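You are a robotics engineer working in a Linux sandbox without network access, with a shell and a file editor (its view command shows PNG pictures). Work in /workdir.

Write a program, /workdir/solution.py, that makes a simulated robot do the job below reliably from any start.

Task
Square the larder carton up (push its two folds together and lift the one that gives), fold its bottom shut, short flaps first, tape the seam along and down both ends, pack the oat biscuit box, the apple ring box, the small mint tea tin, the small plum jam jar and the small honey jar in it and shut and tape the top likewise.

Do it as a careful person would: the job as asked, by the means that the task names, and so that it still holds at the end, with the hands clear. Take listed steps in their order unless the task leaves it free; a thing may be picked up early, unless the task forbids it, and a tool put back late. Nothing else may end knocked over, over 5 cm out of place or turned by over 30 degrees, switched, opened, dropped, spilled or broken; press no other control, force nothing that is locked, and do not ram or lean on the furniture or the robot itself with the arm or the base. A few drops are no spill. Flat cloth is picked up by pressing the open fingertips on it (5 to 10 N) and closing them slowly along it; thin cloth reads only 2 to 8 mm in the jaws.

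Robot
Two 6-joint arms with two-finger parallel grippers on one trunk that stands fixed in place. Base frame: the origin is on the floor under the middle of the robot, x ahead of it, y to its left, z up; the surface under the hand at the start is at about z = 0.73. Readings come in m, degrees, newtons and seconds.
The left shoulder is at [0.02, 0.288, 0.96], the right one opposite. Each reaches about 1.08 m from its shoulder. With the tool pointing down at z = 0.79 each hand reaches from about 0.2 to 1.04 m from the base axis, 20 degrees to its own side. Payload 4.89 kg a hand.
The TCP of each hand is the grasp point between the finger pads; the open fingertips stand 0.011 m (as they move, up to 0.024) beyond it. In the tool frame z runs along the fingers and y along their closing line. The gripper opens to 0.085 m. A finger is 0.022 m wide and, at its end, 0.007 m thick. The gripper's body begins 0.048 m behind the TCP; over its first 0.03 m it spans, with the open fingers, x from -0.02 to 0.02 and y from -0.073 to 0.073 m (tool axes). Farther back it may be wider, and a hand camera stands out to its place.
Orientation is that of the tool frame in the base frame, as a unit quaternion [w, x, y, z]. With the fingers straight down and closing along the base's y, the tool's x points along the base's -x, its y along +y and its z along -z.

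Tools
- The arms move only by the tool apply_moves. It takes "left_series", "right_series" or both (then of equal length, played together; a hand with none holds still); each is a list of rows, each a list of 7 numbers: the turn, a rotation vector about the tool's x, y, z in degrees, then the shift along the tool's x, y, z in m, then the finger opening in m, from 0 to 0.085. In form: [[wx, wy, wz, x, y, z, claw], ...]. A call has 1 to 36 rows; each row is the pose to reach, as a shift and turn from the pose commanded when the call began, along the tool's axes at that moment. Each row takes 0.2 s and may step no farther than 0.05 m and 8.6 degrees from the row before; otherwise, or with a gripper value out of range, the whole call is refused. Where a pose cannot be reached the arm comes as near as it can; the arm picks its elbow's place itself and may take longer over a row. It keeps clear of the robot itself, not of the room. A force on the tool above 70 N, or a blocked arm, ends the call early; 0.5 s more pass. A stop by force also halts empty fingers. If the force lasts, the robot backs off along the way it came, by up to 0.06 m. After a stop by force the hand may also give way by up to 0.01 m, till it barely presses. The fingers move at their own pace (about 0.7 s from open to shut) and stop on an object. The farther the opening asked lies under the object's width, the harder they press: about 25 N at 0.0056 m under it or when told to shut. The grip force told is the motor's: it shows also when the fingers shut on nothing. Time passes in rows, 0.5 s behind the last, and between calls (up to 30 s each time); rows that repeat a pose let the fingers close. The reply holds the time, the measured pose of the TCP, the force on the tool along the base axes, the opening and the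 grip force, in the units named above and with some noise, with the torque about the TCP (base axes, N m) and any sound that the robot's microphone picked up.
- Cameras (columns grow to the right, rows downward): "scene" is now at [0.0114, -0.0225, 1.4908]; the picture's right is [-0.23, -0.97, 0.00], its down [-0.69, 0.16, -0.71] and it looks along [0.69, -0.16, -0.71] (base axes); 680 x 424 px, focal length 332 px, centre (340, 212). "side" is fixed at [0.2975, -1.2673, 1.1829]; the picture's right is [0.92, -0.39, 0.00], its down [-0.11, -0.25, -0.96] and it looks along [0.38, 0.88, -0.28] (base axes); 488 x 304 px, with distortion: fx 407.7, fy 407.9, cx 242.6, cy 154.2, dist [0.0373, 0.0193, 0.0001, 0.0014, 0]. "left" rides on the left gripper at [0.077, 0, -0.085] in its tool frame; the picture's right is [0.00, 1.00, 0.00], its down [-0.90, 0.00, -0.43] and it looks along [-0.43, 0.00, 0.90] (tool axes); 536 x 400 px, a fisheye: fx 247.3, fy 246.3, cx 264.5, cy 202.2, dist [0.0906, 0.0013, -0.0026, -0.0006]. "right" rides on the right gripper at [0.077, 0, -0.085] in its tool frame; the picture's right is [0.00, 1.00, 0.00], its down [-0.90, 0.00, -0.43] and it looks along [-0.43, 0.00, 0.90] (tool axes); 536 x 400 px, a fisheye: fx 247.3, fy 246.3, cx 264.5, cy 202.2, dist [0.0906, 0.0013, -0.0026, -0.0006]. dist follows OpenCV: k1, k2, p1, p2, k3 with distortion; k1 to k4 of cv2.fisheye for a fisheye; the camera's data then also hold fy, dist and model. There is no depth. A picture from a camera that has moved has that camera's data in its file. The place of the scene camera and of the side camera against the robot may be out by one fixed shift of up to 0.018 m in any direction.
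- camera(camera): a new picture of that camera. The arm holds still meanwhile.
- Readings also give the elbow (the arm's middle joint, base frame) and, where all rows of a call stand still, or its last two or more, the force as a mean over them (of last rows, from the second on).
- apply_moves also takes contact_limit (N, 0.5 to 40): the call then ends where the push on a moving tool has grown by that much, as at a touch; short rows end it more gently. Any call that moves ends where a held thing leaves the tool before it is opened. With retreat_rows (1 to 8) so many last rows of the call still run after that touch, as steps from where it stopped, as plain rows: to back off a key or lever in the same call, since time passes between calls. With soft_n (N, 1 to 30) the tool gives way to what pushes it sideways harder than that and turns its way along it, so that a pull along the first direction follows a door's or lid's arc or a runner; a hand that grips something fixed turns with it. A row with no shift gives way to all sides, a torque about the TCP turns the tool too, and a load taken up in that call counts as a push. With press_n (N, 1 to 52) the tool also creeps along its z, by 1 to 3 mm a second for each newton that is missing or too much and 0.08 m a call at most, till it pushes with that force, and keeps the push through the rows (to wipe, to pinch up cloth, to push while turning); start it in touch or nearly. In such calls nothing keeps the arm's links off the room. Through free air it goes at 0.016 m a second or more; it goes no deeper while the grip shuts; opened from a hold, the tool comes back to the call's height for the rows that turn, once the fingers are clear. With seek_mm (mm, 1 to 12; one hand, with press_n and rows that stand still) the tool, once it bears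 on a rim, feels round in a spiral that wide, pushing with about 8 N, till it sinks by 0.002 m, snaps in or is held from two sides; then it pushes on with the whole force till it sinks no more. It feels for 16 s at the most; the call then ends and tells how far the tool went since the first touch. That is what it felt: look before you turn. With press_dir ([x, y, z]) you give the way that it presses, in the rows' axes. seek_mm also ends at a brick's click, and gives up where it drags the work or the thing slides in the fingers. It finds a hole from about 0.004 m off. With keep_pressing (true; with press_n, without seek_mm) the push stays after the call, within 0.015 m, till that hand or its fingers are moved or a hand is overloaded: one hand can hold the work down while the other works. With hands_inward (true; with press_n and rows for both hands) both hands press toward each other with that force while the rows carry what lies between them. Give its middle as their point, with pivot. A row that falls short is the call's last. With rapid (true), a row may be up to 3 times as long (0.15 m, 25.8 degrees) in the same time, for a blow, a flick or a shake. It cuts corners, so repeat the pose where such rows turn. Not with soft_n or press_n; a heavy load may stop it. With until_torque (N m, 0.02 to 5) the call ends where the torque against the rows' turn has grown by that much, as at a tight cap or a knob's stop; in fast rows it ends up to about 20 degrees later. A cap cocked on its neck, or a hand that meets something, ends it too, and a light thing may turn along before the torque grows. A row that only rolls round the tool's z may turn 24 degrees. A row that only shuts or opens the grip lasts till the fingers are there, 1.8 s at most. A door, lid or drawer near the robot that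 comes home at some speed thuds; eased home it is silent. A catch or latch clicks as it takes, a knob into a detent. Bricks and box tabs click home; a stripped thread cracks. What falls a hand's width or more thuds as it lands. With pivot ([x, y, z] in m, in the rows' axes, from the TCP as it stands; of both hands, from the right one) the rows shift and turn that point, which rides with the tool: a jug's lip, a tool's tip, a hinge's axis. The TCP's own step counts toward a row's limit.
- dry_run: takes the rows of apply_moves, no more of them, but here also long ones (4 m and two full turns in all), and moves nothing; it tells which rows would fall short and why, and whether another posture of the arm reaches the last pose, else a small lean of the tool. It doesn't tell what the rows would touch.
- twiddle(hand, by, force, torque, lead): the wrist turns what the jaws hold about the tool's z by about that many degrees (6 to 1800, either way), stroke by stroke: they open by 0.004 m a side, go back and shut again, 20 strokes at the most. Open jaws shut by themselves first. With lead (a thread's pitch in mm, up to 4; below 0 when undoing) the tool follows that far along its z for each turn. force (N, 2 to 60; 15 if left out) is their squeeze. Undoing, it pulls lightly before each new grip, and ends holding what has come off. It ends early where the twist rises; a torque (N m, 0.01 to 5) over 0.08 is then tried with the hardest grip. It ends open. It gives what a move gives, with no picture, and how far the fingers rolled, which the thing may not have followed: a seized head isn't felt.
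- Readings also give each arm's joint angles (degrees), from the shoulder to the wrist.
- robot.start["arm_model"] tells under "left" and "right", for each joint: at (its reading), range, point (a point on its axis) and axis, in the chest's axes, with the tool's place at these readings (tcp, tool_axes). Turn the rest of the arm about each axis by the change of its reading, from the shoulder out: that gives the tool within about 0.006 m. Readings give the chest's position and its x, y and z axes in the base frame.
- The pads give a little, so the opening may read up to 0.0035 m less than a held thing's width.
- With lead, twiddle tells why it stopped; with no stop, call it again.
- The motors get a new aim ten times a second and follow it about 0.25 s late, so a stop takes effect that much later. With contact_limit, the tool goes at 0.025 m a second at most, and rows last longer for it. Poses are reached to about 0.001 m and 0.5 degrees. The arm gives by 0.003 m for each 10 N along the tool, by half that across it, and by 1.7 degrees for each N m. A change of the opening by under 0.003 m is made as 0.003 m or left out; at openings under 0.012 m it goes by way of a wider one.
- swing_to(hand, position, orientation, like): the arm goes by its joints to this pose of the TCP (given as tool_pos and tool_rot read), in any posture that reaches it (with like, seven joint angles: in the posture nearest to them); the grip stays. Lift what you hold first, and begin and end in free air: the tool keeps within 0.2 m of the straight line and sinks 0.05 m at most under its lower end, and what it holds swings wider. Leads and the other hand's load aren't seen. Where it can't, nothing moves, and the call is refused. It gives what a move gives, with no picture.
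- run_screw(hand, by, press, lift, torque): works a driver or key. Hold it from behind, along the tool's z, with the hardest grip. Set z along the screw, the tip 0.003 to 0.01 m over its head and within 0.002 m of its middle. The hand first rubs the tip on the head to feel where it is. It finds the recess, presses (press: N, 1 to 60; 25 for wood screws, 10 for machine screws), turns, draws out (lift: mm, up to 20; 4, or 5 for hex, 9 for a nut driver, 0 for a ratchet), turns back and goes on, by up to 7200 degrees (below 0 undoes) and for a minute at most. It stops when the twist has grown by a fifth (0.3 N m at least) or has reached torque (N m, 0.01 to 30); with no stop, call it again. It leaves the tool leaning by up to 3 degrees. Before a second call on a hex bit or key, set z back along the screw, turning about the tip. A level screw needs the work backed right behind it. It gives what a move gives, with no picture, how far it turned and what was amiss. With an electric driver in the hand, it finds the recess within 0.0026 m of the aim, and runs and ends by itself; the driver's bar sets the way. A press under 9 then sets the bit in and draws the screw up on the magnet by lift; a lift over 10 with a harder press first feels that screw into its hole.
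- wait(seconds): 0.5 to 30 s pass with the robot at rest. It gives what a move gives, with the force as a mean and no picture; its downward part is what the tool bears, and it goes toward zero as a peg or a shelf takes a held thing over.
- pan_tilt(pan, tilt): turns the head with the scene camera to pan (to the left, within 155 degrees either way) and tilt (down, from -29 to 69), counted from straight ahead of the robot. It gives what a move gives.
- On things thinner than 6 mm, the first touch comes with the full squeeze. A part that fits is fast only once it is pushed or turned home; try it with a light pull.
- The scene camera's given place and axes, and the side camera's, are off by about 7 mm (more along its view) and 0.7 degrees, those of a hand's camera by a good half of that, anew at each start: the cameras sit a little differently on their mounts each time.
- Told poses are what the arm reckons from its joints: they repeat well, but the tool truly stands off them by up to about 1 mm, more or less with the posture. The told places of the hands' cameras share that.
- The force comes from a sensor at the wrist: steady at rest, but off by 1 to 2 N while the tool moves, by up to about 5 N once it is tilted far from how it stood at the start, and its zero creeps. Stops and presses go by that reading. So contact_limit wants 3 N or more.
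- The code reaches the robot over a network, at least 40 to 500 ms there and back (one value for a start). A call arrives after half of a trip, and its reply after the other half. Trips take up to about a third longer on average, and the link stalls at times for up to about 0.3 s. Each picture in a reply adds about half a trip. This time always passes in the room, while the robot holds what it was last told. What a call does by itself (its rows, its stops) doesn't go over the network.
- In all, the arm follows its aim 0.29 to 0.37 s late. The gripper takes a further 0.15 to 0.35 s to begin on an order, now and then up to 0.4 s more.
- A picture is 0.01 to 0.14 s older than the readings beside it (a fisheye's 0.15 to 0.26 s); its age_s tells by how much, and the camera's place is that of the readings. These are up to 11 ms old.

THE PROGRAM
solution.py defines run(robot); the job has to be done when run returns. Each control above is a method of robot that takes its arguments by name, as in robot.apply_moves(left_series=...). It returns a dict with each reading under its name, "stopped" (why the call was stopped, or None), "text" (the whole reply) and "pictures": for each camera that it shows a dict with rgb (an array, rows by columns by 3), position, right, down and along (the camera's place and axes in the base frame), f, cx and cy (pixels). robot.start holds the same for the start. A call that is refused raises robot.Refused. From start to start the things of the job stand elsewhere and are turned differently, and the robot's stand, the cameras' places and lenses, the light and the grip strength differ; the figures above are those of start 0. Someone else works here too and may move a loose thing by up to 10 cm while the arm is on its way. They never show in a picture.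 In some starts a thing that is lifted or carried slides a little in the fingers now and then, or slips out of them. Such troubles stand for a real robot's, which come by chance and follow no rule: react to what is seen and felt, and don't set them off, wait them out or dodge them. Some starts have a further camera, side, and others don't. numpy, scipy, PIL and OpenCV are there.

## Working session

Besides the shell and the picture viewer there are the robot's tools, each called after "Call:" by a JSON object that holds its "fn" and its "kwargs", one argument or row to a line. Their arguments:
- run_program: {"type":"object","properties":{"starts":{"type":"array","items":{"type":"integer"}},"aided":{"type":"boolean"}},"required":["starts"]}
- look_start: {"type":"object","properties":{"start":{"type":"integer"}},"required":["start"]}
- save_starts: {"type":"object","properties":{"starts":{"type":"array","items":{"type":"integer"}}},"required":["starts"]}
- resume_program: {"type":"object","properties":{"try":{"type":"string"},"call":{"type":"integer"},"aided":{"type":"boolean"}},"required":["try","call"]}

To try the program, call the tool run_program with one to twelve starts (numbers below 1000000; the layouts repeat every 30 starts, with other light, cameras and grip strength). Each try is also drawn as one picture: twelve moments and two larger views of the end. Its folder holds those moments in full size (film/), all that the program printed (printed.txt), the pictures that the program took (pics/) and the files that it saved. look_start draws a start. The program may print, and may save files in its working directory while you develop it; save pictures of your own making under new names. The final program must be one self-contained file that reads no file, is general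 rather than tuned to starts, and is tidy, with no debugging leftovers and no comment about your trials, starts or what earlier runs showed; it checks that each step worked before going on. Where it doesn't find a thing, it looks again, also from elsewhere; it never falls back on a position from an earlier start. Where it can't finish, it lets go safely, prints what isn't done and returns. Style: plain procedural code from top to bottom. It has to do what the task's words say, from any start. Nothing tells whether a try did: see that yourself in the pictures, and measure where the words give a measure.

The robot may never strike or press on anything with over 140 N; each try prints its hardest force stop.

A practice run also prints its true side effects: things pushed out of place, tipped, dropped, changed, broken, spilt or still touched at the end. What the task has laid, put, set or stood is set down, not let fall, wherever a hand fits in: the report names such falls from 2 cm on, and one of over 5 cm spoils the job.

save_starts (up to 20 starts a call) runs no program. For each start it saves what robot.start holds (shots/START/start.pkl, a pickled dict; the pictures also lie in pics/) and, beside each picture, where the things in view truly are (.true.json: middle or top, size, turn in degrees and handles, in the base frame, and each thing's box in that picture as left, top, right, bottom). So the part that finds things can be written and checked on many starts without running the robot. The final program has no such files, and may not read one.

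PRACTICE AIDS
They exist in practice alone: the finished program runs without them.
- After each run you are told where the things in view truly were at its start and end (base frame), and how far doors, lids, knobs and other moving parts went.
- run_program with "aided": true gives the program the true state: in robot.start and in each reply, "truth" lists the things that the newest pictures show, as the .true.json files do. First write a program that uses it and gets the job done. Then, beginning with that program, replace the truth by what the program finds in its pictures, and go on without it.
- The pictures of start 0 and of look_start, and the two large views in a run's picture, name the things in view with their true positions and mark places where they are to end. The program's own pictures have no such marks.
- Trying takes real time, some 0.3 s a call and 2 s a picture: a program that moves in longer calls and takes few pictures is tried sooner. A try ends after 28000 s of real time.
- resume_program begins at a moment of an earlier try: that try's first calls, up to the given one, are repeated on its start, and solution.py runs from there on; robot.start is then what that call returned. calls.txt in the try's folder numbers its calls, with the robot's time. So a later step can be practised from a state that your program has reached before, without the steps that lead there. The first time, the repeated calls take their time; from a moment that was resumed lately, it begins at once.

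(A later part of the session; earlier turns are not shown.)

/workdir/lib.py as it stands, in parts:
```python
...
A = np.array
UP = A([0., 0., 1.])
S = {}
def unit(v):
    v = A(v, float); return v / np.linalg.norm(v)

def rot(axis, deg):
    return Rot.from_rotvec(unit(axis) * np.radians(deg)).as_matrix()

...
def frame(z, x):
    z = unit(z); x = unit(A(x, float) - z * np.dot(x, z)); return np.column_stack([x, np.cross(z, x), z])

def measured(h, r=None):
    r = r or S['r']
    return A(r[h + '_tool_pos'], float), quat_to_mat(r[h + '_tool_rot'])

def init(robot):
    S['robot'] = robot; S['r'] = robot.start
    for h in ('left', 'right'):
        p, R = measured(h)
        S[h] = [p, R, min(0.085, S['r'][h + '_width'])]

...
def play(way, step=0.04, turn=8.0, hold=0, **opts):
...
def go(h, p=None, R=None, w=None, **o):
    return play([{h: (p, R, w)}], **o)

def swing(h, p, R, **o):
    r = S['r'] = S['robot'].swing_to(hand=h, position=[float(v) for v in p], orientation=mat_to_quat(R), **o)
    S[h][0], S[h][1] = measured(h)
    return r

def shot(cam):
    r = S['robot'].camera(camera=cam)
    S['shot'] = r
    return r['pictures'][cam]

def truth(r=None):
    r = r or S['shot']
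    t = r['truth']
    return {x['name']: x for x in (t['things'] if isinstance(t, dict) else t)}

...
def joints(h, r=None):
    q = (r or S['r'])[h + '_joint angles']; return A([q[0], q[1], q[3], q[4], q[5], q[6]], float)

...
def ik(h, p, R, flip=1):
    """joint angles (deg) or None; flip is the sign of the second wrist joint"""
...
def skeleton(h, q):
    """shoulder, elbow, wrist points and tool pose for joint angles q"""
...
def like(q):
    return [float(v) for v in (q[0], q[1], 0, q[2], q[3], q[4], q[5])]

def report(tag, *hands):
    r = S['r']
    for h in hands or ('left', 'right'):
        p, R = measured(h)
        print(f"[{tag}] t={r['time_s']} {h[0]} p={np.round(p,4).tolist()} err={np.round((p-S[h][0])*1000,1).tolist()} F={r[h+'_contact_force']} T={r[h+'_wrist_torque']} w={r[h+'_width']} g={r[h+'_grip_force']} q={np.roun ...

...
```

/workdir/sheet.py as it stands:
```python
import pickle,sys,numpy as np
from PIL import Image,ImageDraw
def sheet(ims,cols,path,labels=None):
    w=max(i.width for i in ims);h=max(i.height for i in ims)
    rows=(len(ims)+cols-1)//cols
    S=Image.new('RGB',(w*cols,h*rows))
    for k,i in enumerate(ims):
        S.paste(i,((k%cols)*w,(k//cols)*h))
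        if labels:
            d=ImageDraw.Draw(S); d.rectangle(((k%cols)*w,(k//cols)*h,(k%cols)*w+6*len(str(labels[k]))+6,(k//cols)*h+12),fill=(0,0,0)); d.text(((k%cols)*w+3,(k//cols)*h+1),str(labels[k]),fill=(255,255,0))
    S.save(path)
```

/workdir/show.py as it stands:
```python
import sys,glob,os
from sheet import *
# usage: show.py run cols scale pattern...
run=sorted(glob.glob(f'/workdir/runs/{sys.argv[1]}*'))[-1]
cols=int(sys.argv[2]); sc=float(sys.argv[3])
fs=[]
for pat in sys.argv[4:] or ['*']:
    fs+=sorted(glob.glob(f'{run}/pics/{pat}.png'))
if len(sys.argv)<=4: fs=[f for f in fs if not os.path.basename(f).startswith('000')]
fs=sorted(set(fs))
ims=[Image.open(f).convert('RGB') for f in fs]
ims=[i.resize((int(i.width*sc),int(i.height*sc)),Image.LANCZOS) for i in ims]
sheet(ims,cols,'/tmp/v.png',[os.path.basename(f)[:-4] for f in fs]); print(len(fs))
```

Call:
{"fn": "resume_program", "kwargs": {
  "try": "008_start6",
  "call": 36,
  "aided": true
}}

```text
start 6: the program ran to its end; ended at 137 s after 35 calls; force stops 0; side effects: lp carton right is still touched; picture: runs/010_start6/film.png
truly, at the start (base frame, m): larder carton middle [0.74, -0.135, 0.732], turned -90.0 degrees; oat biscuit box middle [0.851, 0.246, 0.761], turned 142.0 degrees; larder carton inside top [0.695, -0.135, 0.808], turned -90.0 degrees; apple ring box middle [0.813, 0.161, 0.765], turned 142.0 degrees; small mint tea tin middle [0.933, 0.182, 0.774], turned 142.0 degrees; small plum jam jar middle [0.977, 0.261, 0.771], turned 142.0 degrees; small honey jar middle [0.901, 0.32, 0.771], turned 142.0 degrees; larder carton back bottom flap middle [0.651, -0.285, 0.741], turned to 0.0 degrees (shut 90.0, open 0.0); larder carton right bottom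 flap middle [0.655, -0.32, 0.734], turned to -0.0 degrees (shut 90.0, open 0.0); larder carton front bottom flap middle [0.651, -0.135, 0.732], turned to 0.0 degrees (shut 90.0, open 0.0); larder carton left bottom flap middle [0.655, -0.1, 0.738], turned to 0.0 degrees (shut 90.0, open 0.0); larder carton back wall middle [0.74, -0.285, 0.741], turned to 178.0 degrees (shut 90.0, open 0.0); larder carton left wall middle [0.74, -0.1, 0.738], turned to 2.0 degrees (shut 90.0, open 0.0); larder carton back top flap middle [0.829, -0.285, 0.741], turned to 0.0 degrees (shut 90.0, open 0.0); larder carton front top flap middle [0.829, -0.135, 0.732], turned to 0.0 degrees (shut 90.0, open 0.0); larder carton left top flap middle [0.825, -0.1, 0.738], turned to 0.0 degrees (shut 90.0, open 0.0)
truly, at the end (base frame, m): larder carton middle [0.772, -0.161, 0.732], turned -97.0 degrees; oat biscuit box middle [0.851, 0.246, 0.761], turned 142.0 degrees; apple ring box middle [0.813, 0.161, 0.765], turned 142.0 degrees; small mint tea tin middle [0.933, 0.182, 0.774], turned 142.0 degrees; small plum jam jar middle [0.977, 0.261, 0.771], turned 142.0 degrees; small honey jar middle [0.901, 0.32, 0.771], turned 142.0 degrees; larder carton left bottom flap middle [0.705, -0.041, 0.81], turned to 25.7 degrees (shut 90.0, open 0.0); larder carton right wall middle [0.76, -0.257, 0.808], turned to 101.5 degrees (shut 90.0, open 0.0); larder carton right bottom flap middle [0.676, -0.246, 0.807], turned to -0.0 degrees (shut 90.0, open 0.0); larder carton back wall middle [0.776, -0.131, 0.882], turned to 78.5 degrees (shut 90.0, open 0.0); larder carton right top flap middle [0.844, -0.267, 0.807], turned to -0.0 degrees (shut 90.0, open 0.0); larder carton back bottom flap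 middle [0.688, -0.12, 0.884], turned to -3.1 degrees (shut 90.0, open 0.0); larder carton left wall middle [0.788, -0.035, 0.807], turned to 101.5 degrees (shut 90.0, open 0.0); larder carton front bottom flap middle [0.684, -0.15, 0.733], turned to 1.3 degrees (shut 90.0, open 0.0); larder carton back top flap middle [0.864, -0.142, 0.882], turned to 0.0 degrees (shut 90.0, open 0.0); larder carton left top flap middle [0.872, -0.046, 0.807], turned to 0.0 degrees (shut 90.0, open 0.0)
truly, parts that move: larder carton back bottom flap turns from 90 (shut) to 0 (open) degrees: 0 at the start, -3.1 to 0 on the way, -3.1 at the end; larder carton right bottom flap turns from 90 (shut) to 0 (open) degrees: -0 at the start, -0 to -0 on the way, -0 at the end; larder carton front bottom flap turns from 90 (shut) to 0 (open) degrees: 0 at the start, -0.2 to 1.3 on the way, 1.3 at the end; larder carton left bottom flap turns from 90 (shut) to 0 (open) degrees: 0 at the start, 0 to 51 on the way, 25.7 at the end; larder carton back wall turns from 90 (shut) to 0 (open) degrees: 178 at the start, 47.4 to 178 on the way, 78.5 at the end; larder carton left wall turns from 90 (shut) to 0 (open) degrees: 2 at the start, 2 to 132.6 on the way, 101.5 at the end; larder carton back top flap turns from 90 (shut) to 0 (open) degrees: 0 at the start, 0 to 0 on the way, 0 at the end; larder carton front top flap turns from 90 (shut) to 0 (open) degrees: 0 at the start, 0 to 0 on the way, 0 at the end
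90]
<> bbf=0.0 btf=0.0 bw=107.4 fbf=0.1 lbf=0.0 lw=72.6 rbf=-0.0 rtf=-0.0 rw=72.6 ([0.739, -0.086, 0.732], -90.0, 0)
[0] t=97.1 l p=[0.6122, 0.0361, 0.8077] err=[0.2, -0.6, -0.3] F=[1.3, 0.4, 0.7] T=[0.11, 0.19, -0.09] w=0.0 g=34.4 q=[35, 45, 108, 64, -125, 90]
<> bbf=0.0 btf=0.0 bw=107.4 fbf=0.1 lbf=0.0 lw=72.6 rbf=-0.0 rtf=-0.0 rw=72.6 ([0.739, -0.086, 0.732], -90.0, 0)
[45] t=100.6 l p=[0.6267, -0.0004, 0.8082] err=[-1.4, 1.8, 0.2] F=[-2.0, 9.8, 3.3] T=[0.11, 0.19, 0.08] w=0.0 g=33.9 q=[38, 48, 101, 60, -128, 90]
<> bbf=0.0 btf=0.0 bw=104.7 fbf=-0.2 lbf=10.7 lw=75.3 rbf=-0.0 rtf=-0.0 rw=75.3 ([0.745, -0.097, 0.732], -91.0, 0)
[0] t=105.0 l p=[0.6119, 0.036, 0.8074] err=[-0.1, -0.7, -0.6] F=[1.3, 0.0, 0.7] T=[0.1, 0.16, -0.02] w=0.0 g=34.5 q=[35, 45, 108, 64, -125, 90]
<> bbf=0.0 btf=0.0 bw=103.2 fbf=0.0 lbf=1.5 lw=76.8 rbf=-0.0 rtf=-0.0 rw=76.8 ([0.744, -0.097, 0.732], -89.0, 0)
[90] t=110.7 l p=[0.6661, -0.0387, 0.807] err=[-0.9, 1.6, -1.0] F=[-0.3, 7.6, 1.8] T=[0.1, 0.23, 0.07] w=0.0 g=32.6 q=[38, 52, 91, 53, -129, 90]
<> bbf=0.0 btf=0.0 bw=93.3 fbf=-0.0 lbf=51.0 ltf=0.0 lw=86.7 rbf=-0.0 rtf=-0.0 rw=86.7 ([0.764, -0.125, 0.732], -95.0, 0)
[20] t=115.4 l p=[0.615, 0.0173, 0.8071] err=[-0.3, -0.6, -0.9] F=[1.6, 0.1, 1.1] T=[0.09, 0.25, -0.02] w=0.0 g=34.0 q=[37, 46, 106, 62, -127, 90]
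<> bbf=0.0 btf=0.0 bw=92.7 fbf=0.0 lbf=24.3 ltf=0.0 lw=87.3 rbf=-0.0 rtf=-0.0 rw=87.3 ([0.766, -0.126, 0.732], -96.0, 0)
[120] t=121.2 l p=[0.6939, -0.0331, 0.8069] err=[-0.6, -0.2, -1.1] F=[0.8, 2.4, 0.7] T=[0.08, 0.2, -0.05] w=0.0 g=34.0 q=[36, 53, 88, 52, -126, 90]
<> bbf=-2.7 btf=0.0 bw=83.7 fbf=0.7 lbf=41.9 lw=96.3 rbf=-0.0 rtf=-0.0 rw=96.3 ([0.78, -0.15, 0.732], -104.0, 0)
[40] t=126.0 l p=[0.6245, 0.0009, 0.8075] err=[-0.4, -0.4, -0.5] F=[1.2, 0.1, 0.4] T=[0.11, 0.12, -0.01] w=0.0 g=33.4 q=[38, 48, 102, 60, -128, 90]
<> bbf=-1.3 btf=0.0 bw=82.9 fbf=0.7 lbf=24.1 ltf=0.0 lw=97.1 rbf=-0.0 rtf=-0.0 rw=97.1 ([0.772, -0.148, 0.732], -98.0, 0)
[150] t=131.8 l p=[0.714, -0.0136, 0.8074] err=[-0.6, -0.8, -0.6] F=[1.4, 0.4, 1.1] T=[0.1, 0.25, -0.06] w=0.0 g=34.4 q=[34, 53, 89, 52, -124, 90]
<> bbf=-1.3 btf=0.0 bw=82.8 fbf=1.1 lbf=24.2 ltf=0.0 lw=97.2 rbf=-0.0 rtf=-0.0 rw=97.2 ([0.79, -0.155, 0.732], -108.0, 0)
[60] t=136.5 l p=[0.6393, -0.0113, 0.808] err=[-0.2, -0.4, 0.0] F=[1.5, 0.5, 1.2] T=[0.11, 0.26, -0.08] w=0.0 g=33.9 q=[38, 49, 99, 58, -128, 90]
<> bbf=-3.1 btf=0.0 bw=78.5 fbf=1.3 lbf=25.7 ltf=0.0 lw=101.5 rbf=-0.0 rtf=-0.0 rw=101.5 ([0.772, -0.161, 0.732], -97.0, 0)
```

```bash
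cd /workdir; cat $(ls -d runs/* | tail -1)/printed.txt | cut -c1-130 | head -16
```

```text
[127] t=65.3 r p=[0.7389, -0.1452, 0.8674] err=[-1.5, -1.0, 0.4] F=[0.0, -0.2, 1.0] T=[-0.01, 0.01, 0.02] w=0.0 g=32.5 q=[15, 42, 
<> bbf=0.0 btf=0.0 bw=47.4 fbf=0.1 lbf=0.0 ltf=0.0 lw=132.6 rbf=-0.0 rtf=-0.0 rw=132.6 ([0.738, -0.13, 0.732], -90.0, 0)
<> bbf=0.0 btf=0.0 bw=102.2 lbf=0.0 ltf=0.0 lw=77.8 rbf=-0.0 rtf=-0.0 rw=77.8 ([0.739, -0.086, 0.732], -90.0, 0)
<> bbf=0.0 btf=0.0 bw=102.2 fbf=0.1 lbf=0.0 lw=77.8 rbf=-0.0 rtf=-0.0 rw=77.8 ([0.739, -0.086, 0.732], -90.0, 0)
[0] t=89.5 l p=[0.612, 0.0364, 0.8073] err=[0.0, -0.3, -0.7] F=[2.3, 0.8, 0.5] T=[0.1, 0.18, -0.13] w=0.0 g=34.4 q=[35, 45, 109, 6
[20] t=92.8 l p=[0.6154, 0.0176, 0.8075] err=[0.1, -0.3, -0.5] F=[1.6, 0.4, 0.3] T=[0.09, 0.16, -0.07] w=0.0 g=33.9 q=[37, 46, 106
<> bbf=0.0 btf=0.0 bw=107.4 fbf=0.1 lbf=0.0 lw=72.6 rbf=-0.0 rtf=-0.0 rw=72.6 ([0.739, -0.086, 0.732], -90.0, 0)
[0] t=97.1 l p=[0.6122, 0.0361, 0.8077] err=[0.2, -0.6, -0.3] F=[1.3, 0.4, 0.7] T=[0.11, 0.19, -0.09] w=0.0 g=34.4 q=[35, 45, 108,
<> bbf=0.0 btf=0.0 bw=107.4 fbf=0.1 lbf=0.0 lw=72.6 rbf=-0.0 rtf=-0.0 rw=72.6 ([0.739, -0.086, 0.732], -90.0, 0)
[45] t=100.6 l p=[0.6267, -0.0004, 0.8082] err=[-1.4, 1.8, 0.2] F=[-2.0, 9.8, 3.3] T=[0.11, 0.19, 0.08] w=0.0 g=33.9 q=[38, 48, 10
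<> bbf=0.0 btf=0.0 bw=104.7 fbf=-0.2 lbf=10.7 lw=75.3 rbf=-0.0 rtf=-0.0 rw=75.3 ([0.745, -0.097, 0.732], -91.0, 0)
[0] t=105.0 l p=[0.6119, 0.036, 0.8074] err=[-0.1, -0.7, -0.6] F=[1.3, 0.0, 0.7] T=[0.1, 0.16, -0.02] w=0.0 g=34.5 q=[35, 45, 108,
<> bbf=0.0 btf=0.0 bw=103.2 fbf=0.0 lbf=1.5 lw=76.8 rbf=-0.0 rtf=-0.0 rw=76.8 ([0.744, -0.097, 0.732], -89.0, 0)
[90] t=110.7 l p=[0.6661, -0.0387, 0.807] err=[-0.9, 1.6, -1.0] F=[-0.3, 7.6, 1.8] T=[0.1, 0.23, 0.07] w=0.0 g=32.6 q=[38, 52, 91,
<> bbf=0.0 btf=0.0 bw=93.3 fbf=-0.0 lbf=51.0 ltf=0.0 lw=86.7 rbf=-0.0 rtf=-0.0 rw=86.7 ([0.764, -0.125, 0.732], -95.0, 0)
[20] t=115.4 l p=[0.615, 0.0173, 0.8071] err=[-0.3, -0.6, -0.9] F=[1.6, 0.1, 1.1] T=[0.09, 0.25, -0.02] w=0.0 g=34.0 q=[37, 46, 10
```

```bash
cd /workdir
python3 - <<'E'
from lib import *
np.set_printoptions(precision=0,suppress=True)
def Rgt(th):
    t=np.radians(th); return frame([np.sin(t),0,-np.cos(t)],[np.cos(t),0,np.sin(t)])
grip=A([-0.052,-0.017,0]); roller=A([0.142,-0.051,0])
for th in (45,):
  for f in (1,-1):
    print('flip',f)
    for g,ps in (([0.756,-0.663,0.759],-6),([0.9,-0.5,0.759],5),([0.8,-0.45,0.759],-10)):
        G=rot(UP,ps); print(' pick',ik('right',A(g)+G@grip,G@Rgt(th),f))
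    for yaw in (-25,0,25,50):
      for c in ([0.72,-0.2],[0.8,-0.2]):
        Y=rot(UP,yaw); d=Y@A([-1.,0,0])
        out=[]
        for s,z,lean in ((-0.125,0.79,0),(-0.125,0.92,0),(0,0.92,40),(0.125,0.92,70),(0.125,0.79,70)):
            gx=-UP*np.cos(np.radians(lean))-d*np.sin(np.radians(lean)); gz=np.cross(UP,-d)*-1
            G=np.column_stack([gx,np.cross(gz,gx),gz]); P=A([*c,z])+s*d
            q=ik('right',P+G@(grip-roller),G@Rgt(th),f); out.append(None if q is None else q[2:])
        print(' ',yaw,c,*out)
E
```

```text
flip 1
 pick [-41.  49. 114. 202.  66. 153.]
 pick [-23.  55.  96. 192.  71. 159.]
 pick [-16.  49. 115. 209.  86. 176.]
  -25 [0.72, -0.2] [ 76. 128.  47. -70.] [ 64. 112.  47. -70.] [123. 182.  66. -67.] [144. 240.  98. -73.] [140. 266.  98. -73.]
  -25 [0.8, -0.2] [ 55. 120.  47. -69.] [ 41. 103.  47. -69.] [111. 179.  65. -67.] [135. 236.  92. -75.] [132. 257.  92. -75.]
  0 [0.72, -0.2] [ 50.  94.  45. -98.] [ 32.  75.  45. -98.] [ 120.  153.   39. -104.] [ 166.  218.   22. -114.] [ 162.  278.   22. -114.]
  0 [0.8, -0.2] [  3.  71.  45. -98.] None [ 108.  153.   40. -101.] [ 151.  226.   29. -103.] [ 148.  258.   29. -103.]
  25 [0.72, -0.2] None None [ 102.   97.   34. -156.] [132.  63.  30. 130.] [141.  90.  30. 130.]
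  25 [0.8, -0.2] None None [  89.   98.   33. -152.] [124.  74.  23. 141.] [131.  98.  23. 141.]
  50 [0.72, -0.2] None None [ 73.  58.  45. 170.] [ 96.  47.  48. 117.] [103.  64.  48. 117.]
  50 [0.8, -0.2] None None [ 55.  53.  44. 171.] [ 83.  44.  44. 120.] [ 89.  60.  44. 120.]
flip -1
 pick [-41.  45.  88.  -8. -66. -27.]
 pick [-23.  56.  64. -18. -71. -21.]
 pick [-16.  43.  91.  -1. -86.  -4.]
  -25 [0.72, -0.2] None None [ 90. -25. -66. 113.] [126.  18. -98. 107.] [135.  43. -98. 107.]
  -25 [0.8, -0.2] None None [ 76. -29. -65. 113.] [118.  18. -92. 105.] [126.  41. -92. 105.]
  0 [0.72, -0.2] None None [ 84. -47. -39.  76.] [138.  -6. -22.  66.] [147.  25. -22.  66.]
  0 [0.8, -0.2] None None [ 68. -50. -40.  79.] [127.   4. -29.  77.] [135.  29. -29.  77.]
  25 [0.72, -0.2] None None [ 70. 272. -34.  24.] [127. 273. -30. -50.] [125. -69. -30. -50.]
  25 [0.8, -0.2] None None [ 47. 265. -33.  28.] [112. 273. -23. -39.] [110. -72. -23. -39.]
  50 [0.72, -0.2] None None [ 48. 239. -45. -10.] [ 92. 245. -48. -63.] [ 90. 257. -48. -63.]
  50 [0.8, -0.2] None None None [ 75. 238. -44. -60.] [ 74. 248. -44. -60.]
```

```bash
cd /workdir; cat >> lib.py <<'E'

def gun_tool(th):
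    t = np.radians(th); return frame([np.sin(t), 0, -np.cos(t)], [np.cos(t), 0, np.sin(t)])
ROLLER = A([0.142, -0.051, -0.001])
def gun_frame(d, lean):
    d = unit(d); gx = -UP * np.cos(np.radians(lean)) - d * np.sin(np.radians(lean)); gz = np.cross(UP, d)
    return np.column_stack([gx, np.cross(gz, gx), gz])
E
cat > solution.py <<'E'
import sys, os
sys.path.insert(0, '/workdir')
from lib import *

def run(robot):
    init(robot)
    g = A([0.756, -0.663, 0.759]); G = rot(UP, -6)
    grip = A([-0.053, -0.017, 0.002]); Rg = gun_tool(45)
    p = g + G @ grip
    swing('right', p + [0, 0, 0.15], G @ Rg, like=like(ik('right', p, G @ Rg)))
    go('right', p + [0, 0, 0.06], w=0.045, hold=2); shot('right')
    go('right', p, step=0.01, hold=2)
    report('at', 'right')
    go('right', w=0.0, hold=5); report('grip', 'right')
    shot('right')
    go('right', p + [0, 0, 0.1], step=0.005, hold=3); report('lift', 'right')
    shot('right'); print(truth().get('blue tape gun'))
    shot('scene'); print(truth().get('blue tape gun'))
    def at(P, G2):
        return P + G2 @ (grip - ROLLER), G2 @ Rg
    G2 = gun_frame([0, 1, 0], 30)
    go('right', p + [0, 0.05, 0.25])
    print(ik('right', *at(A([0.74, -0.48, 0.82]), G2)))
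    go('right', *at(A([0.74, -0.48, 0.82]), G2), hold=3, turn=6); report('over', 'right')
    shot('right'); print(truth().get('blue tape gun'))
    shot('scene'); print(truth().get('blue tape gun'))
    shot('side')
E
```

```text
(no output)
```

Call:
{"fn": "run_program", "kwargs": {
  "starts": [11],
  "aided": true
}}

```text
start 11: the program ran to its end; ended at 22 s after 14 calls; force stops 0; side effects: lp gun is still touched; picture: runs/011_start11/film.png
truly, at the start (base frame, m): larder carton middle [0.787, -0.259, 0.732], turned -96.0 degrees; oat biscuit box middle [0.791, -0.007, 0.761], turned -116.0 degrees; larder carton inside top [0.742, -0.254, 0.808], turned -96.0 degrees; apple ring box middle [0.882, -0.027, 0.765], turned -116.0 degrees; small mint tea tin middle [0.837, 0.087, 0.774], turned -116.0 degrees; small plum jam jar middle [0.751, 0.114, 0.771], turned -116.0 degrees; small honey jar middle [0.708, 0.028, 0.771], turned -116.0 degrees; larder carton back bottom flap middle [0.682, -0.398, 0.741], turned to 0.0 degrees (shut 90.0, open 0.0); larder carton right bottom flap middle [0.682, -0.434, 0.734], turned to -0.0 degrees (shut 90.0, open 0.0); larder carton back wall middle [0.77, -0.408, 0.741], turned to 178.0 degrees (shut 90.0, open 0.0); larder carton back top flap middle [0.859, -0.418, 0.741], turned to 0.0 degrees (shut 90.0, open 0.0); larder carton front bottom flap middle [0.698, -0.249, 0.732], turned to 0.0 degrees (shut 90.0, open 0.0); larder carton left bottom flap middle [0.706, -0.215, 0.738], turned to 0.0 degrees (shut 90.0, open 0.0); blue tape gun middle [0.756, -0.663, 0.759], turned -6.0 degrees; larder carton left wall middle [0.791, -0.224, 0.738], turned to 2.0 degrees (shut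 90.0, open 0.0); larder goods board middle [0.81, 0.031, 0.735], turned -116.0 degrees
truly, at the end (base frame, m): larder carton middle [0.787, -0.259, 0.732], turned -96.0 degrees; oat biscuit box middle [0.791, -0.007, 0.761], turned -116.0 degrees; larder carton inside top [0.742, -0.254, 0.808], turned -96.0 degrees; apple ring box middle [0.882, -0.027, 0.765], turned -116.0 degrees; small mint tea tin middle [0.837, 0.087, 0.774], turned -116.0 degrees; small plum jam jar middle [0.751, 0.114, 0.771], turned -116.0 degrees; small honey jar middle [0.708, 0.028, 0.771], turned -116.0 degrees; blue tape gun middle [0.761, -0.595, 0.976], turned -14.0 degrees; larder carton right bottom flap middle [0.682, -0.434, 0.734], turned to -0.0 degrees (shut 90.0, open 0.0); larder carton back wall middle [0.77, -0.408, 0.741], turned to 178.0 degrees (shut 90.0, open 0.0); larder carton back bottom flap middle [0.682, -0.398, 0.741], turned to 0.0 degrees (shut 90.0, open 0.0); larder carton back top flap middle [0.859, -0.418, 0.741], turned to 0.0 degrees (shut 90.0, open 0.0); larder goods board middle [0.81, 0.031, 0.735], turned -116.0 degrees
truly, parts that move: larder carton back bottom flap turns from 90 (shut) to 0 (open) degrees: 0 at the start, 0 to 0 on the way, 0 at the end; larder carton right bottom flap turns from 90 (shut) to 0 (open) degrees: -0 at the start, -0 to -0 on the way, -0 at the end; larder carton back wall turns from 90 (shut) to 0 (open) degrees: 178 at the start, 178 to 178 on the way, 178 at the end; larder carton back top flap turns from 90 (shut) to 0 (open) degrees: 0 at the start, 0 to 0 on the way, 0 at the end; larder carton front bottom flap turns from 90 (shut) to 0 (open) degrees: 0 at the start, 0 to 0 on the way, 0 at the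 end; larder carton left bottom flap turns from 90 (shut) to 0 (open) degrees: 0 at the start, 0 to 0 on the way, 0 at the end; larder carton left wall turns from 90 (shut) to 0 (open) degrees: 2 at the start, 2 to 2 on the way, 2 at the end; larder carton right wall turns from 90 (shut) to 0 (open) degrees: 2 at the start, 2 to 2 on the way, 2 at the end
[at] t=8.7 r p=[0.7012, -0.6743, 0.7604] err=[-0.3, 0.1, -0.6] F=[1.5, 0.9, 2.5] T=[-0.05, 0.41, -0.06] w=0.0452 g=0.1 q=[-41, 48, 115, 202, 66, 154]
[grip] t=11.3 r p=[0.7011, -0.6743, 0.7605] err=[-0.4, 0.1, -0.5] F=[1.2, 0.9, 4.6] T=[0.07, 0.51, -0.11] w=0.022 g=33.1 q=[-41, 48, 115, 202, 66, 154]
[lift] t=17.0 r p=[0.7014, -0.6741, 0.8607] err=[-0.1, 0.3, -0.3] F=[1.9, 0.5, -2.8] T=[-0.09, 0.65, -0.05] w=0.022 g=32.6 q=[-41, 34, 116, 190, 66, 154]
{'name': 'blue tape gun', 'centre': [0.755, -0.663, 0.822], 'size': [0.307, 0.125, 0.058], 'yaw': -7.0, 'tilt': 14, 'foot_top_z': [0.755, 0.889], 'handles': [[0.663, -0.67, 0.846]]}
{'name': 'blue tape gun', 'centre': [0.755, -0.663, 0.822], 'size': [0.307, 0.125, 0.058], 'yaw': -7.0, 'tilt': 14, 'foot_top_z': [0.755, 0.889], 'handles': [[0.663, -0.67, 0.846]]}
[ -4.61331608  21.5613804  113.59574739 185.29033558 107.18961761
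 -25.36717562]
off right [-0.0329 -0.1913  0.0042]
[over] t=20.8 r p=[0.7041, -0.6032, 1.0101] err=[0.0, 0.0, 0.0] F=[2.2, 0.2, -2.4] T=[-0.01, 0.75, 0.01] w=0.022 g=32.6 q=[-35, 16, 117, 176, 68, 175]
{'name': 'blue tape gun', 'centre': [0.761, -0.595, 0.976], 'size': [0.307, 0.125, 0.058], 'yaw': -14.0, 'tilt': 19, 'foot_top_z': [0.898, 1.054], 'handles': [[0.669, -0.589, 0.996]]}
{'name': 'blue tape gun', 'centre': [0.761, -0.595, 0.976], 'size': [0.307, 0.125, 0.058], 'yaw': -14.0, 'tilt': 19, 'foot_top_z': [0.898, 1.054], 'handles': [[0.669, -0.589, 0.996]]}
```

```bash
cd /workdir; python3 show.py 011 4 0.7
```

```text
7
```

View /tmp/v.png

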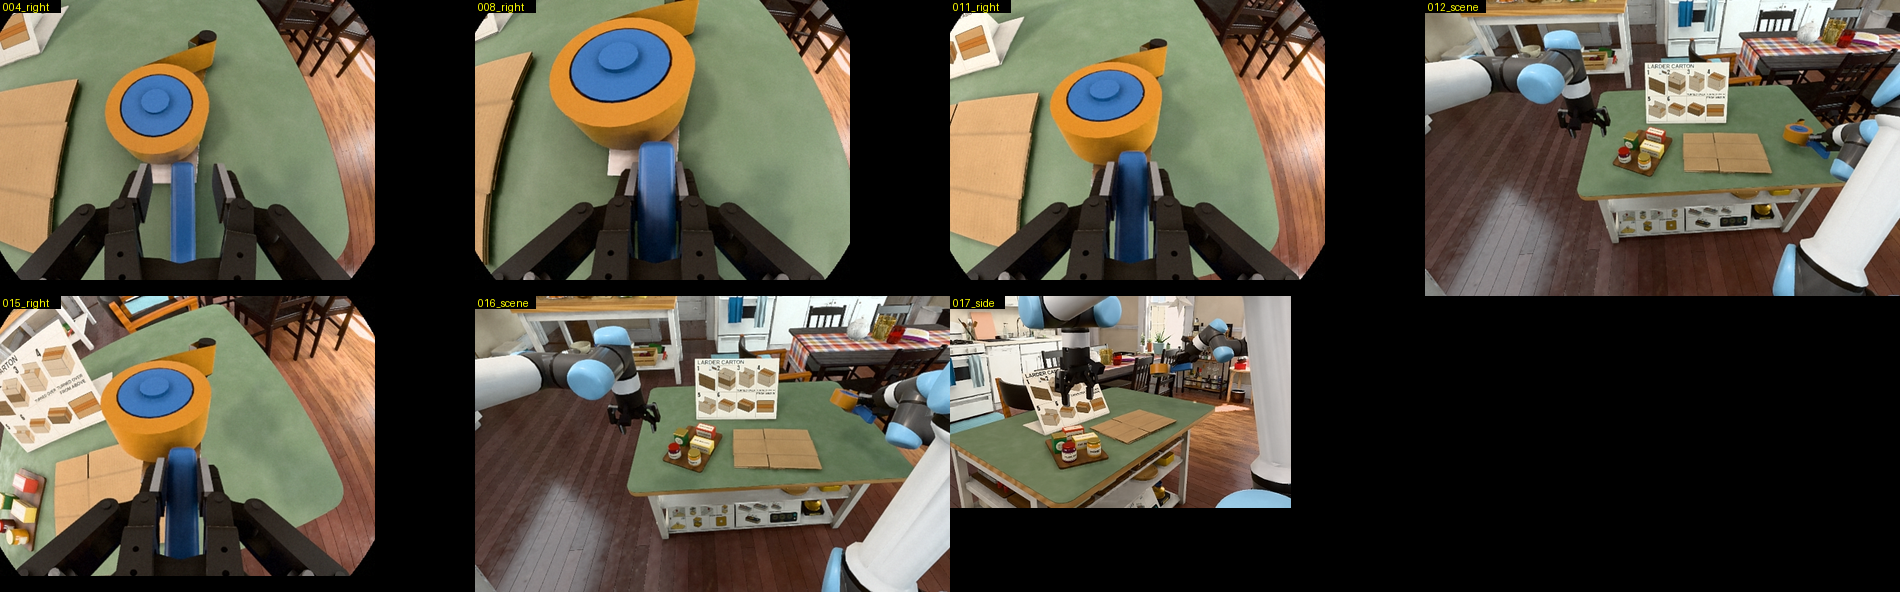

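```bash
cd /workdir
cat >> lib.py <<'E'

def jmove(h, p, R, w=None, flip=None, **o):
    q0 = joints(h); flip = flip or (1 if q0[4] > 0 else -1)
    q0 = ik(h, S[h][0], S[h][1], flip); q1 = ik(h, p, R, flip)
    ks = [skeleton(h, q0 + t * (q1 - q0)) for t in np.linspace(0, 1, 200)]
    way = []; last = ks[0]
    for k in ks[1:]:
        if k is ks[-1] or np.linalg.norm(k['p'] - last['p']) > 0.032 or Rot.from_matrix(last['R'].T @ k['R']).magnitude() > np.radians(6):
            way.append({h: (k['p'], k['R'], w)}); last = k
    return play(way, step=0.048, turn=8.4, **o)

def gun_in_hand(cam='right'):
    shot(cam); t = truth().get('blue tape gun')
    if t is None: print('no gun seen'); return
    p, R = measured('right'); c = R.T @ (A(t['centre']) - p); hd = R.T @ (A(t['handles'][0]) - p)
    d = c - hd; th = 90 - np.degrees(np.arctan2(d[0], d[2]))
    G = gun_tool(th)
    print('gun in hand: theta %.1f grip' % th, np.round(G @ -c * 1000, 1), 'dy', round(d[1] * 1000, 1))
    return th, G @ -c
E
cat > solution.py <<'E'
import sys, os
sys.path.insert(0, '/workdir')
from lib import *

def run(robot):
    init(robot)
    g = A([0.756, -0.663, 0.759]); G = rot(UP, -6)
    grip = A([-0.053, -0.017, -0.002]); Rg = gun_tool(42)
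    p = g + G @ grip
    jmove('right', p + [0, 0, 0.15], G @ Rg)
    go('right', p + [0, 0, 0.06], w=0.045)
    go('right', p, step=0.01, hold=2)
    report('at', 'right')
    go('right', w=0.0, hold=5); report('grip', 'right')
    gun_in_hand()
    def tilted(a):
        G2 = G @ rot([0, 1, 0], a)
        z = 0.73 - (G2 @ (A([0.153, -0.051, -0.029]) - grip))[2]
        return A([p[0], p[1], z]), G2 @ Rg, 0
    for a0, a in ((0, 20), (20, 40), (40, 65)):
        play([{'right': tilted(b)} for b in np.linspace(a0, a, 11)[1:]], hold=2); report(a, 'right'); gun_in_hand()
    go('right', S['right'][0] + [0, 0, 0.1], step=0.01, hold=2); report('up', 'right'); gun_in_hand()
    def at(P, G2):
        return P + G2 @ (grip - ROLLER), G2 @ Rg
    G2 = gun_frame([0, 1, 0], 20)
    jmove('right', *at(A([0.74, -0.48, 0.82]), G2), hold=3); report('over', 'right')
    gun_in_hand()
    shot('scene'); shot('side')
E
```

```text
(no output)
```

Call:
{"fn": "run_program", "kwargs": {
  "starts": [41],
  "aided": true
}}

```text
start 41: the program ran to its end; ended at 40 s after 18 calls; force stops 0; side effects: lp gun is still touched; picture: runs/012_start41/film.png
truly, at the start (base frame, m): oat biscuit box middle [0.791, -0.007, 0.761], turned -116.0 degrees; larder carton inside top [0.742, -0.254, 0.808], turned -96.0 degrees; apple ring box middle [0.882, -0.027, 0.765], turned -116.0 degrees; small mint tea tin middle [0.837, 0.086, 0.774], turned -116.0 degrees; small plum jam jar middle [0.751, 0.114, 0.771], turned -116.0 degrees; small honey jar middle [0.708, 0.028, 0.771], turned -116.0 degrees; larder carton back bottom flap middle [0.682, -0.398, 0.741], turned to 0.0 degrees (shut 90.0, open 0.0); larder carton front bottom flap middle [0.698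, -0.249, 0.732], turned to 0.0 degrees (shut 90.0, open 0.0); larder carton left bottom flap middle [0.706, -0.215, 0.738], turned to 0.0 degrees (shut 90.0, open 0.0); larder carton right bottom flap middle [0.682, -0.434, 0.734], turned to -0.0 degrees (shut 90.0, open 0.0); larder carton back wall middle [0.77, -0.408, 0.741], turned to 178.0 degrees (shut 90.0, open 0.0); larder carton left wall middle [0.791, -0.224, 0.738], turned to 2.0 degrees (shut 90.0, open 0.0); larder carton right wall middle [0.766, -0.443, 0.734], turned to 2.0 degrees (shut 90.0, open 0.0); larder goods board middle [0.81, 0.031, 0.735], turned -116.0 degrees; larder carton back top flap middle [0.859, -0.418, 0.741], turned to 0.0 degrees (shut 90.0, open 0.0); larder carton front top flap middle [0.875, -0.269, 0.732], turned to 0.0 degrees (shut 90.0, open 0.0)
truly, at the end (base frame, m): oat biscuit box middle [0.791, -0.007, 0.761], turned -116.0 degrees; larder carton inside top [0.742, -0.254, 0.808], turned -96.0 degrees; apple ring box middle [0.882, -0.027, 0.765], turned -116.0 degrees; small mint tea tin middle [0.837, 0.086, 0.774], turned -116.0 degrees; small plum jam jar middle [0.751, 0.114, 0.771], turned -116.0 degrees; small honey jar middle [0.708, 0.028, 0.771], turned -116.0 degrees; blue tape gun middle [0.739, -0.48, 0.971], turned -92.0 degrees; larder carton back wall middle [0.77, -0.408, 0.741], turned to 178.0 degrees (shut 90.0, open 0.0); larder carton right wall middle [0.766, -0.443, 0.734], turned to 2.0 degrees (shut 90.0, open 0.0); larder carton back bottom flap middle [0.682, -0.398, 0.741], turned to 0.0 degrees (shut 90.0, open 0.0); larder carton right bottom flap middle [0.682, -0.434, 0.734], turned to -0.0 degrees (shut 90.0, open 0.0);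 larder carton back top flap middle [0.859, -0.418, 0.741], turned to 0.0 degrees (shut 90.0, open 0.0); larder carton right top flap middle [0.851, -0.452, 0.734], turned to -0.0 degrees (shut 90.0, open 0.0); larder carton front bottom flap middle [0.698, -0.249, 0.732], turned to 0.0 degrees (shut 90.0, open 0.0); larder carton left wall middle [0.791, -0.224, 0.738], turned to 2.0 degrees (shut 90.0, open 0.0); larder carton front top flap middle [0.875, -0.269, 0.732], turned to 0.0 degrees (shut 90.0, open 0.0)
truly, parts that move: larder carton back bottom flap turns from 90 (shut) to 0 (open) degrees: 0 at the start, 0 to 0 on the way, 0 at the end; larder carton front bottom flap turns from 90 (shut) to 0 (open) degrees: 0 at the start, 0 to 0 on the way, 0 at the end; larder carton left bottom flap turns from 90 (shut) to 0 (open) degrees: 0 at the start, 0 to 0 on the way, 0 at the end; larder carton right bottom flap turns from 90 (shut) to 0 (open) degrees: -0 at the start, -0 to -0 on the way, -0 at the end; larder carton back wall turns from 90 (shut) to 0 (open) degrees: 178 at the start, 178 to 178 on the way, 178 at the end; larder carton left wall turns from 90 (shut) to 0 (open) degrees: 2 at the start, 2 to 2 on the way, 2 at the end; larder carton right wall turns from 90 (shut) to 0 (open) degrees: 2 at the start, 2 to 2 on the way, 2 at the end; larder carton back top flap turns from 90 (shut) to 0 (open) degrees: 0 at the start, 0 to 0 on the way, 0 at the end
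[at] t=10.9 r p=[0.7018, -0.6739, 0.7567] err=[0.3, 0.5, -0.3] F=[1.1, -0.3, -0.1] T=[0.01, 0.09, 0.07] w=0.0452 g=0.1 q=[-41, 47, 114, 198, 67, 153]
[grip] t=13.7 r p=[0.7018, -0.6739, 0.7567] err=[0.3, 0.5, -0.3] F=[1.4, -1.5, 0.4] T=[0.12, 0.25, 0.02] w=0.022 g=23.0 q=[-41, 47, 114, 197, 68, 152]
gun in hand: theta 41.9 grip [-52.7 -17.3  -2.3] dy -17.4
[20] t=17.5 r p=[0.7014, -0.6742, 0.8258] err=[-0.1, 0.2, -0.0] F=[0.6, 0.3, -4.5] T=[-0.1, 0.35, -0.02] w=0.022 g=22.6 q=[-37, 34, 105, 158, 79, 151]
gun in hand: theta 42.0 grip [-53.4 -17.7  -2.7] dy -17.3
[40] t=21.4 r p=[0.7011, -0.6738, 0.8829] err=[-0.4, 0.6, -0.2] F=[0.3, 0.0, -4.5] T=[-0.06, 0.29, 0.0] w=0.022 g=22.8 q=[-33, 32, 88, 122, 89, 153]
gun in hand: theta 41.7 grip [-53.7 -17.4  -3.1] dy -17.7
[65] t=25.2 r p=[0.7015, -0.674, 0.9275] err=[-0.0, 0.4, -0.6] F=[-0.1, 0.2, -4.1] T=[-0.1, 0.12, 0.02] w=0.022 g=22.6 q=[-30, 44, 58, 81, 99, 158]
gun in hand: theta 41.4 grip [-52.7 -17.6  -2.2] dy -17.2
[up] t=29.0 r p=[0.7015, -0.6746, 1.0276] err=[-0.0, -0.2, -0.5] F=[-0.2, 0.1, -3.6] T=[-0.09, 0.09, -0.01] w=0.022 g=22.2 q=[-30, 42, 46, 67, 99, 158]
gun in hand: theta 41.4 grip [-52.8 -17.2  -2.2] dy -17.2
[over] t=38.7 r p=[0.7417, -0.4453, 1.0147] err=[0.7, -0.0, -0.2] F=[0.9, -0.7, -5.1] T=[0.18, -0.07, 0.08] w=0.022 g=22.9 q=[-12, 19, 115, 185, 94, -23]
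gun in hand: theta 41.4 grip [-52.9 -17.7  -2.2] dy -17.2
```

```bash
cd /workdir; python3 show.py 012 4 0.7
```

```text
8
```

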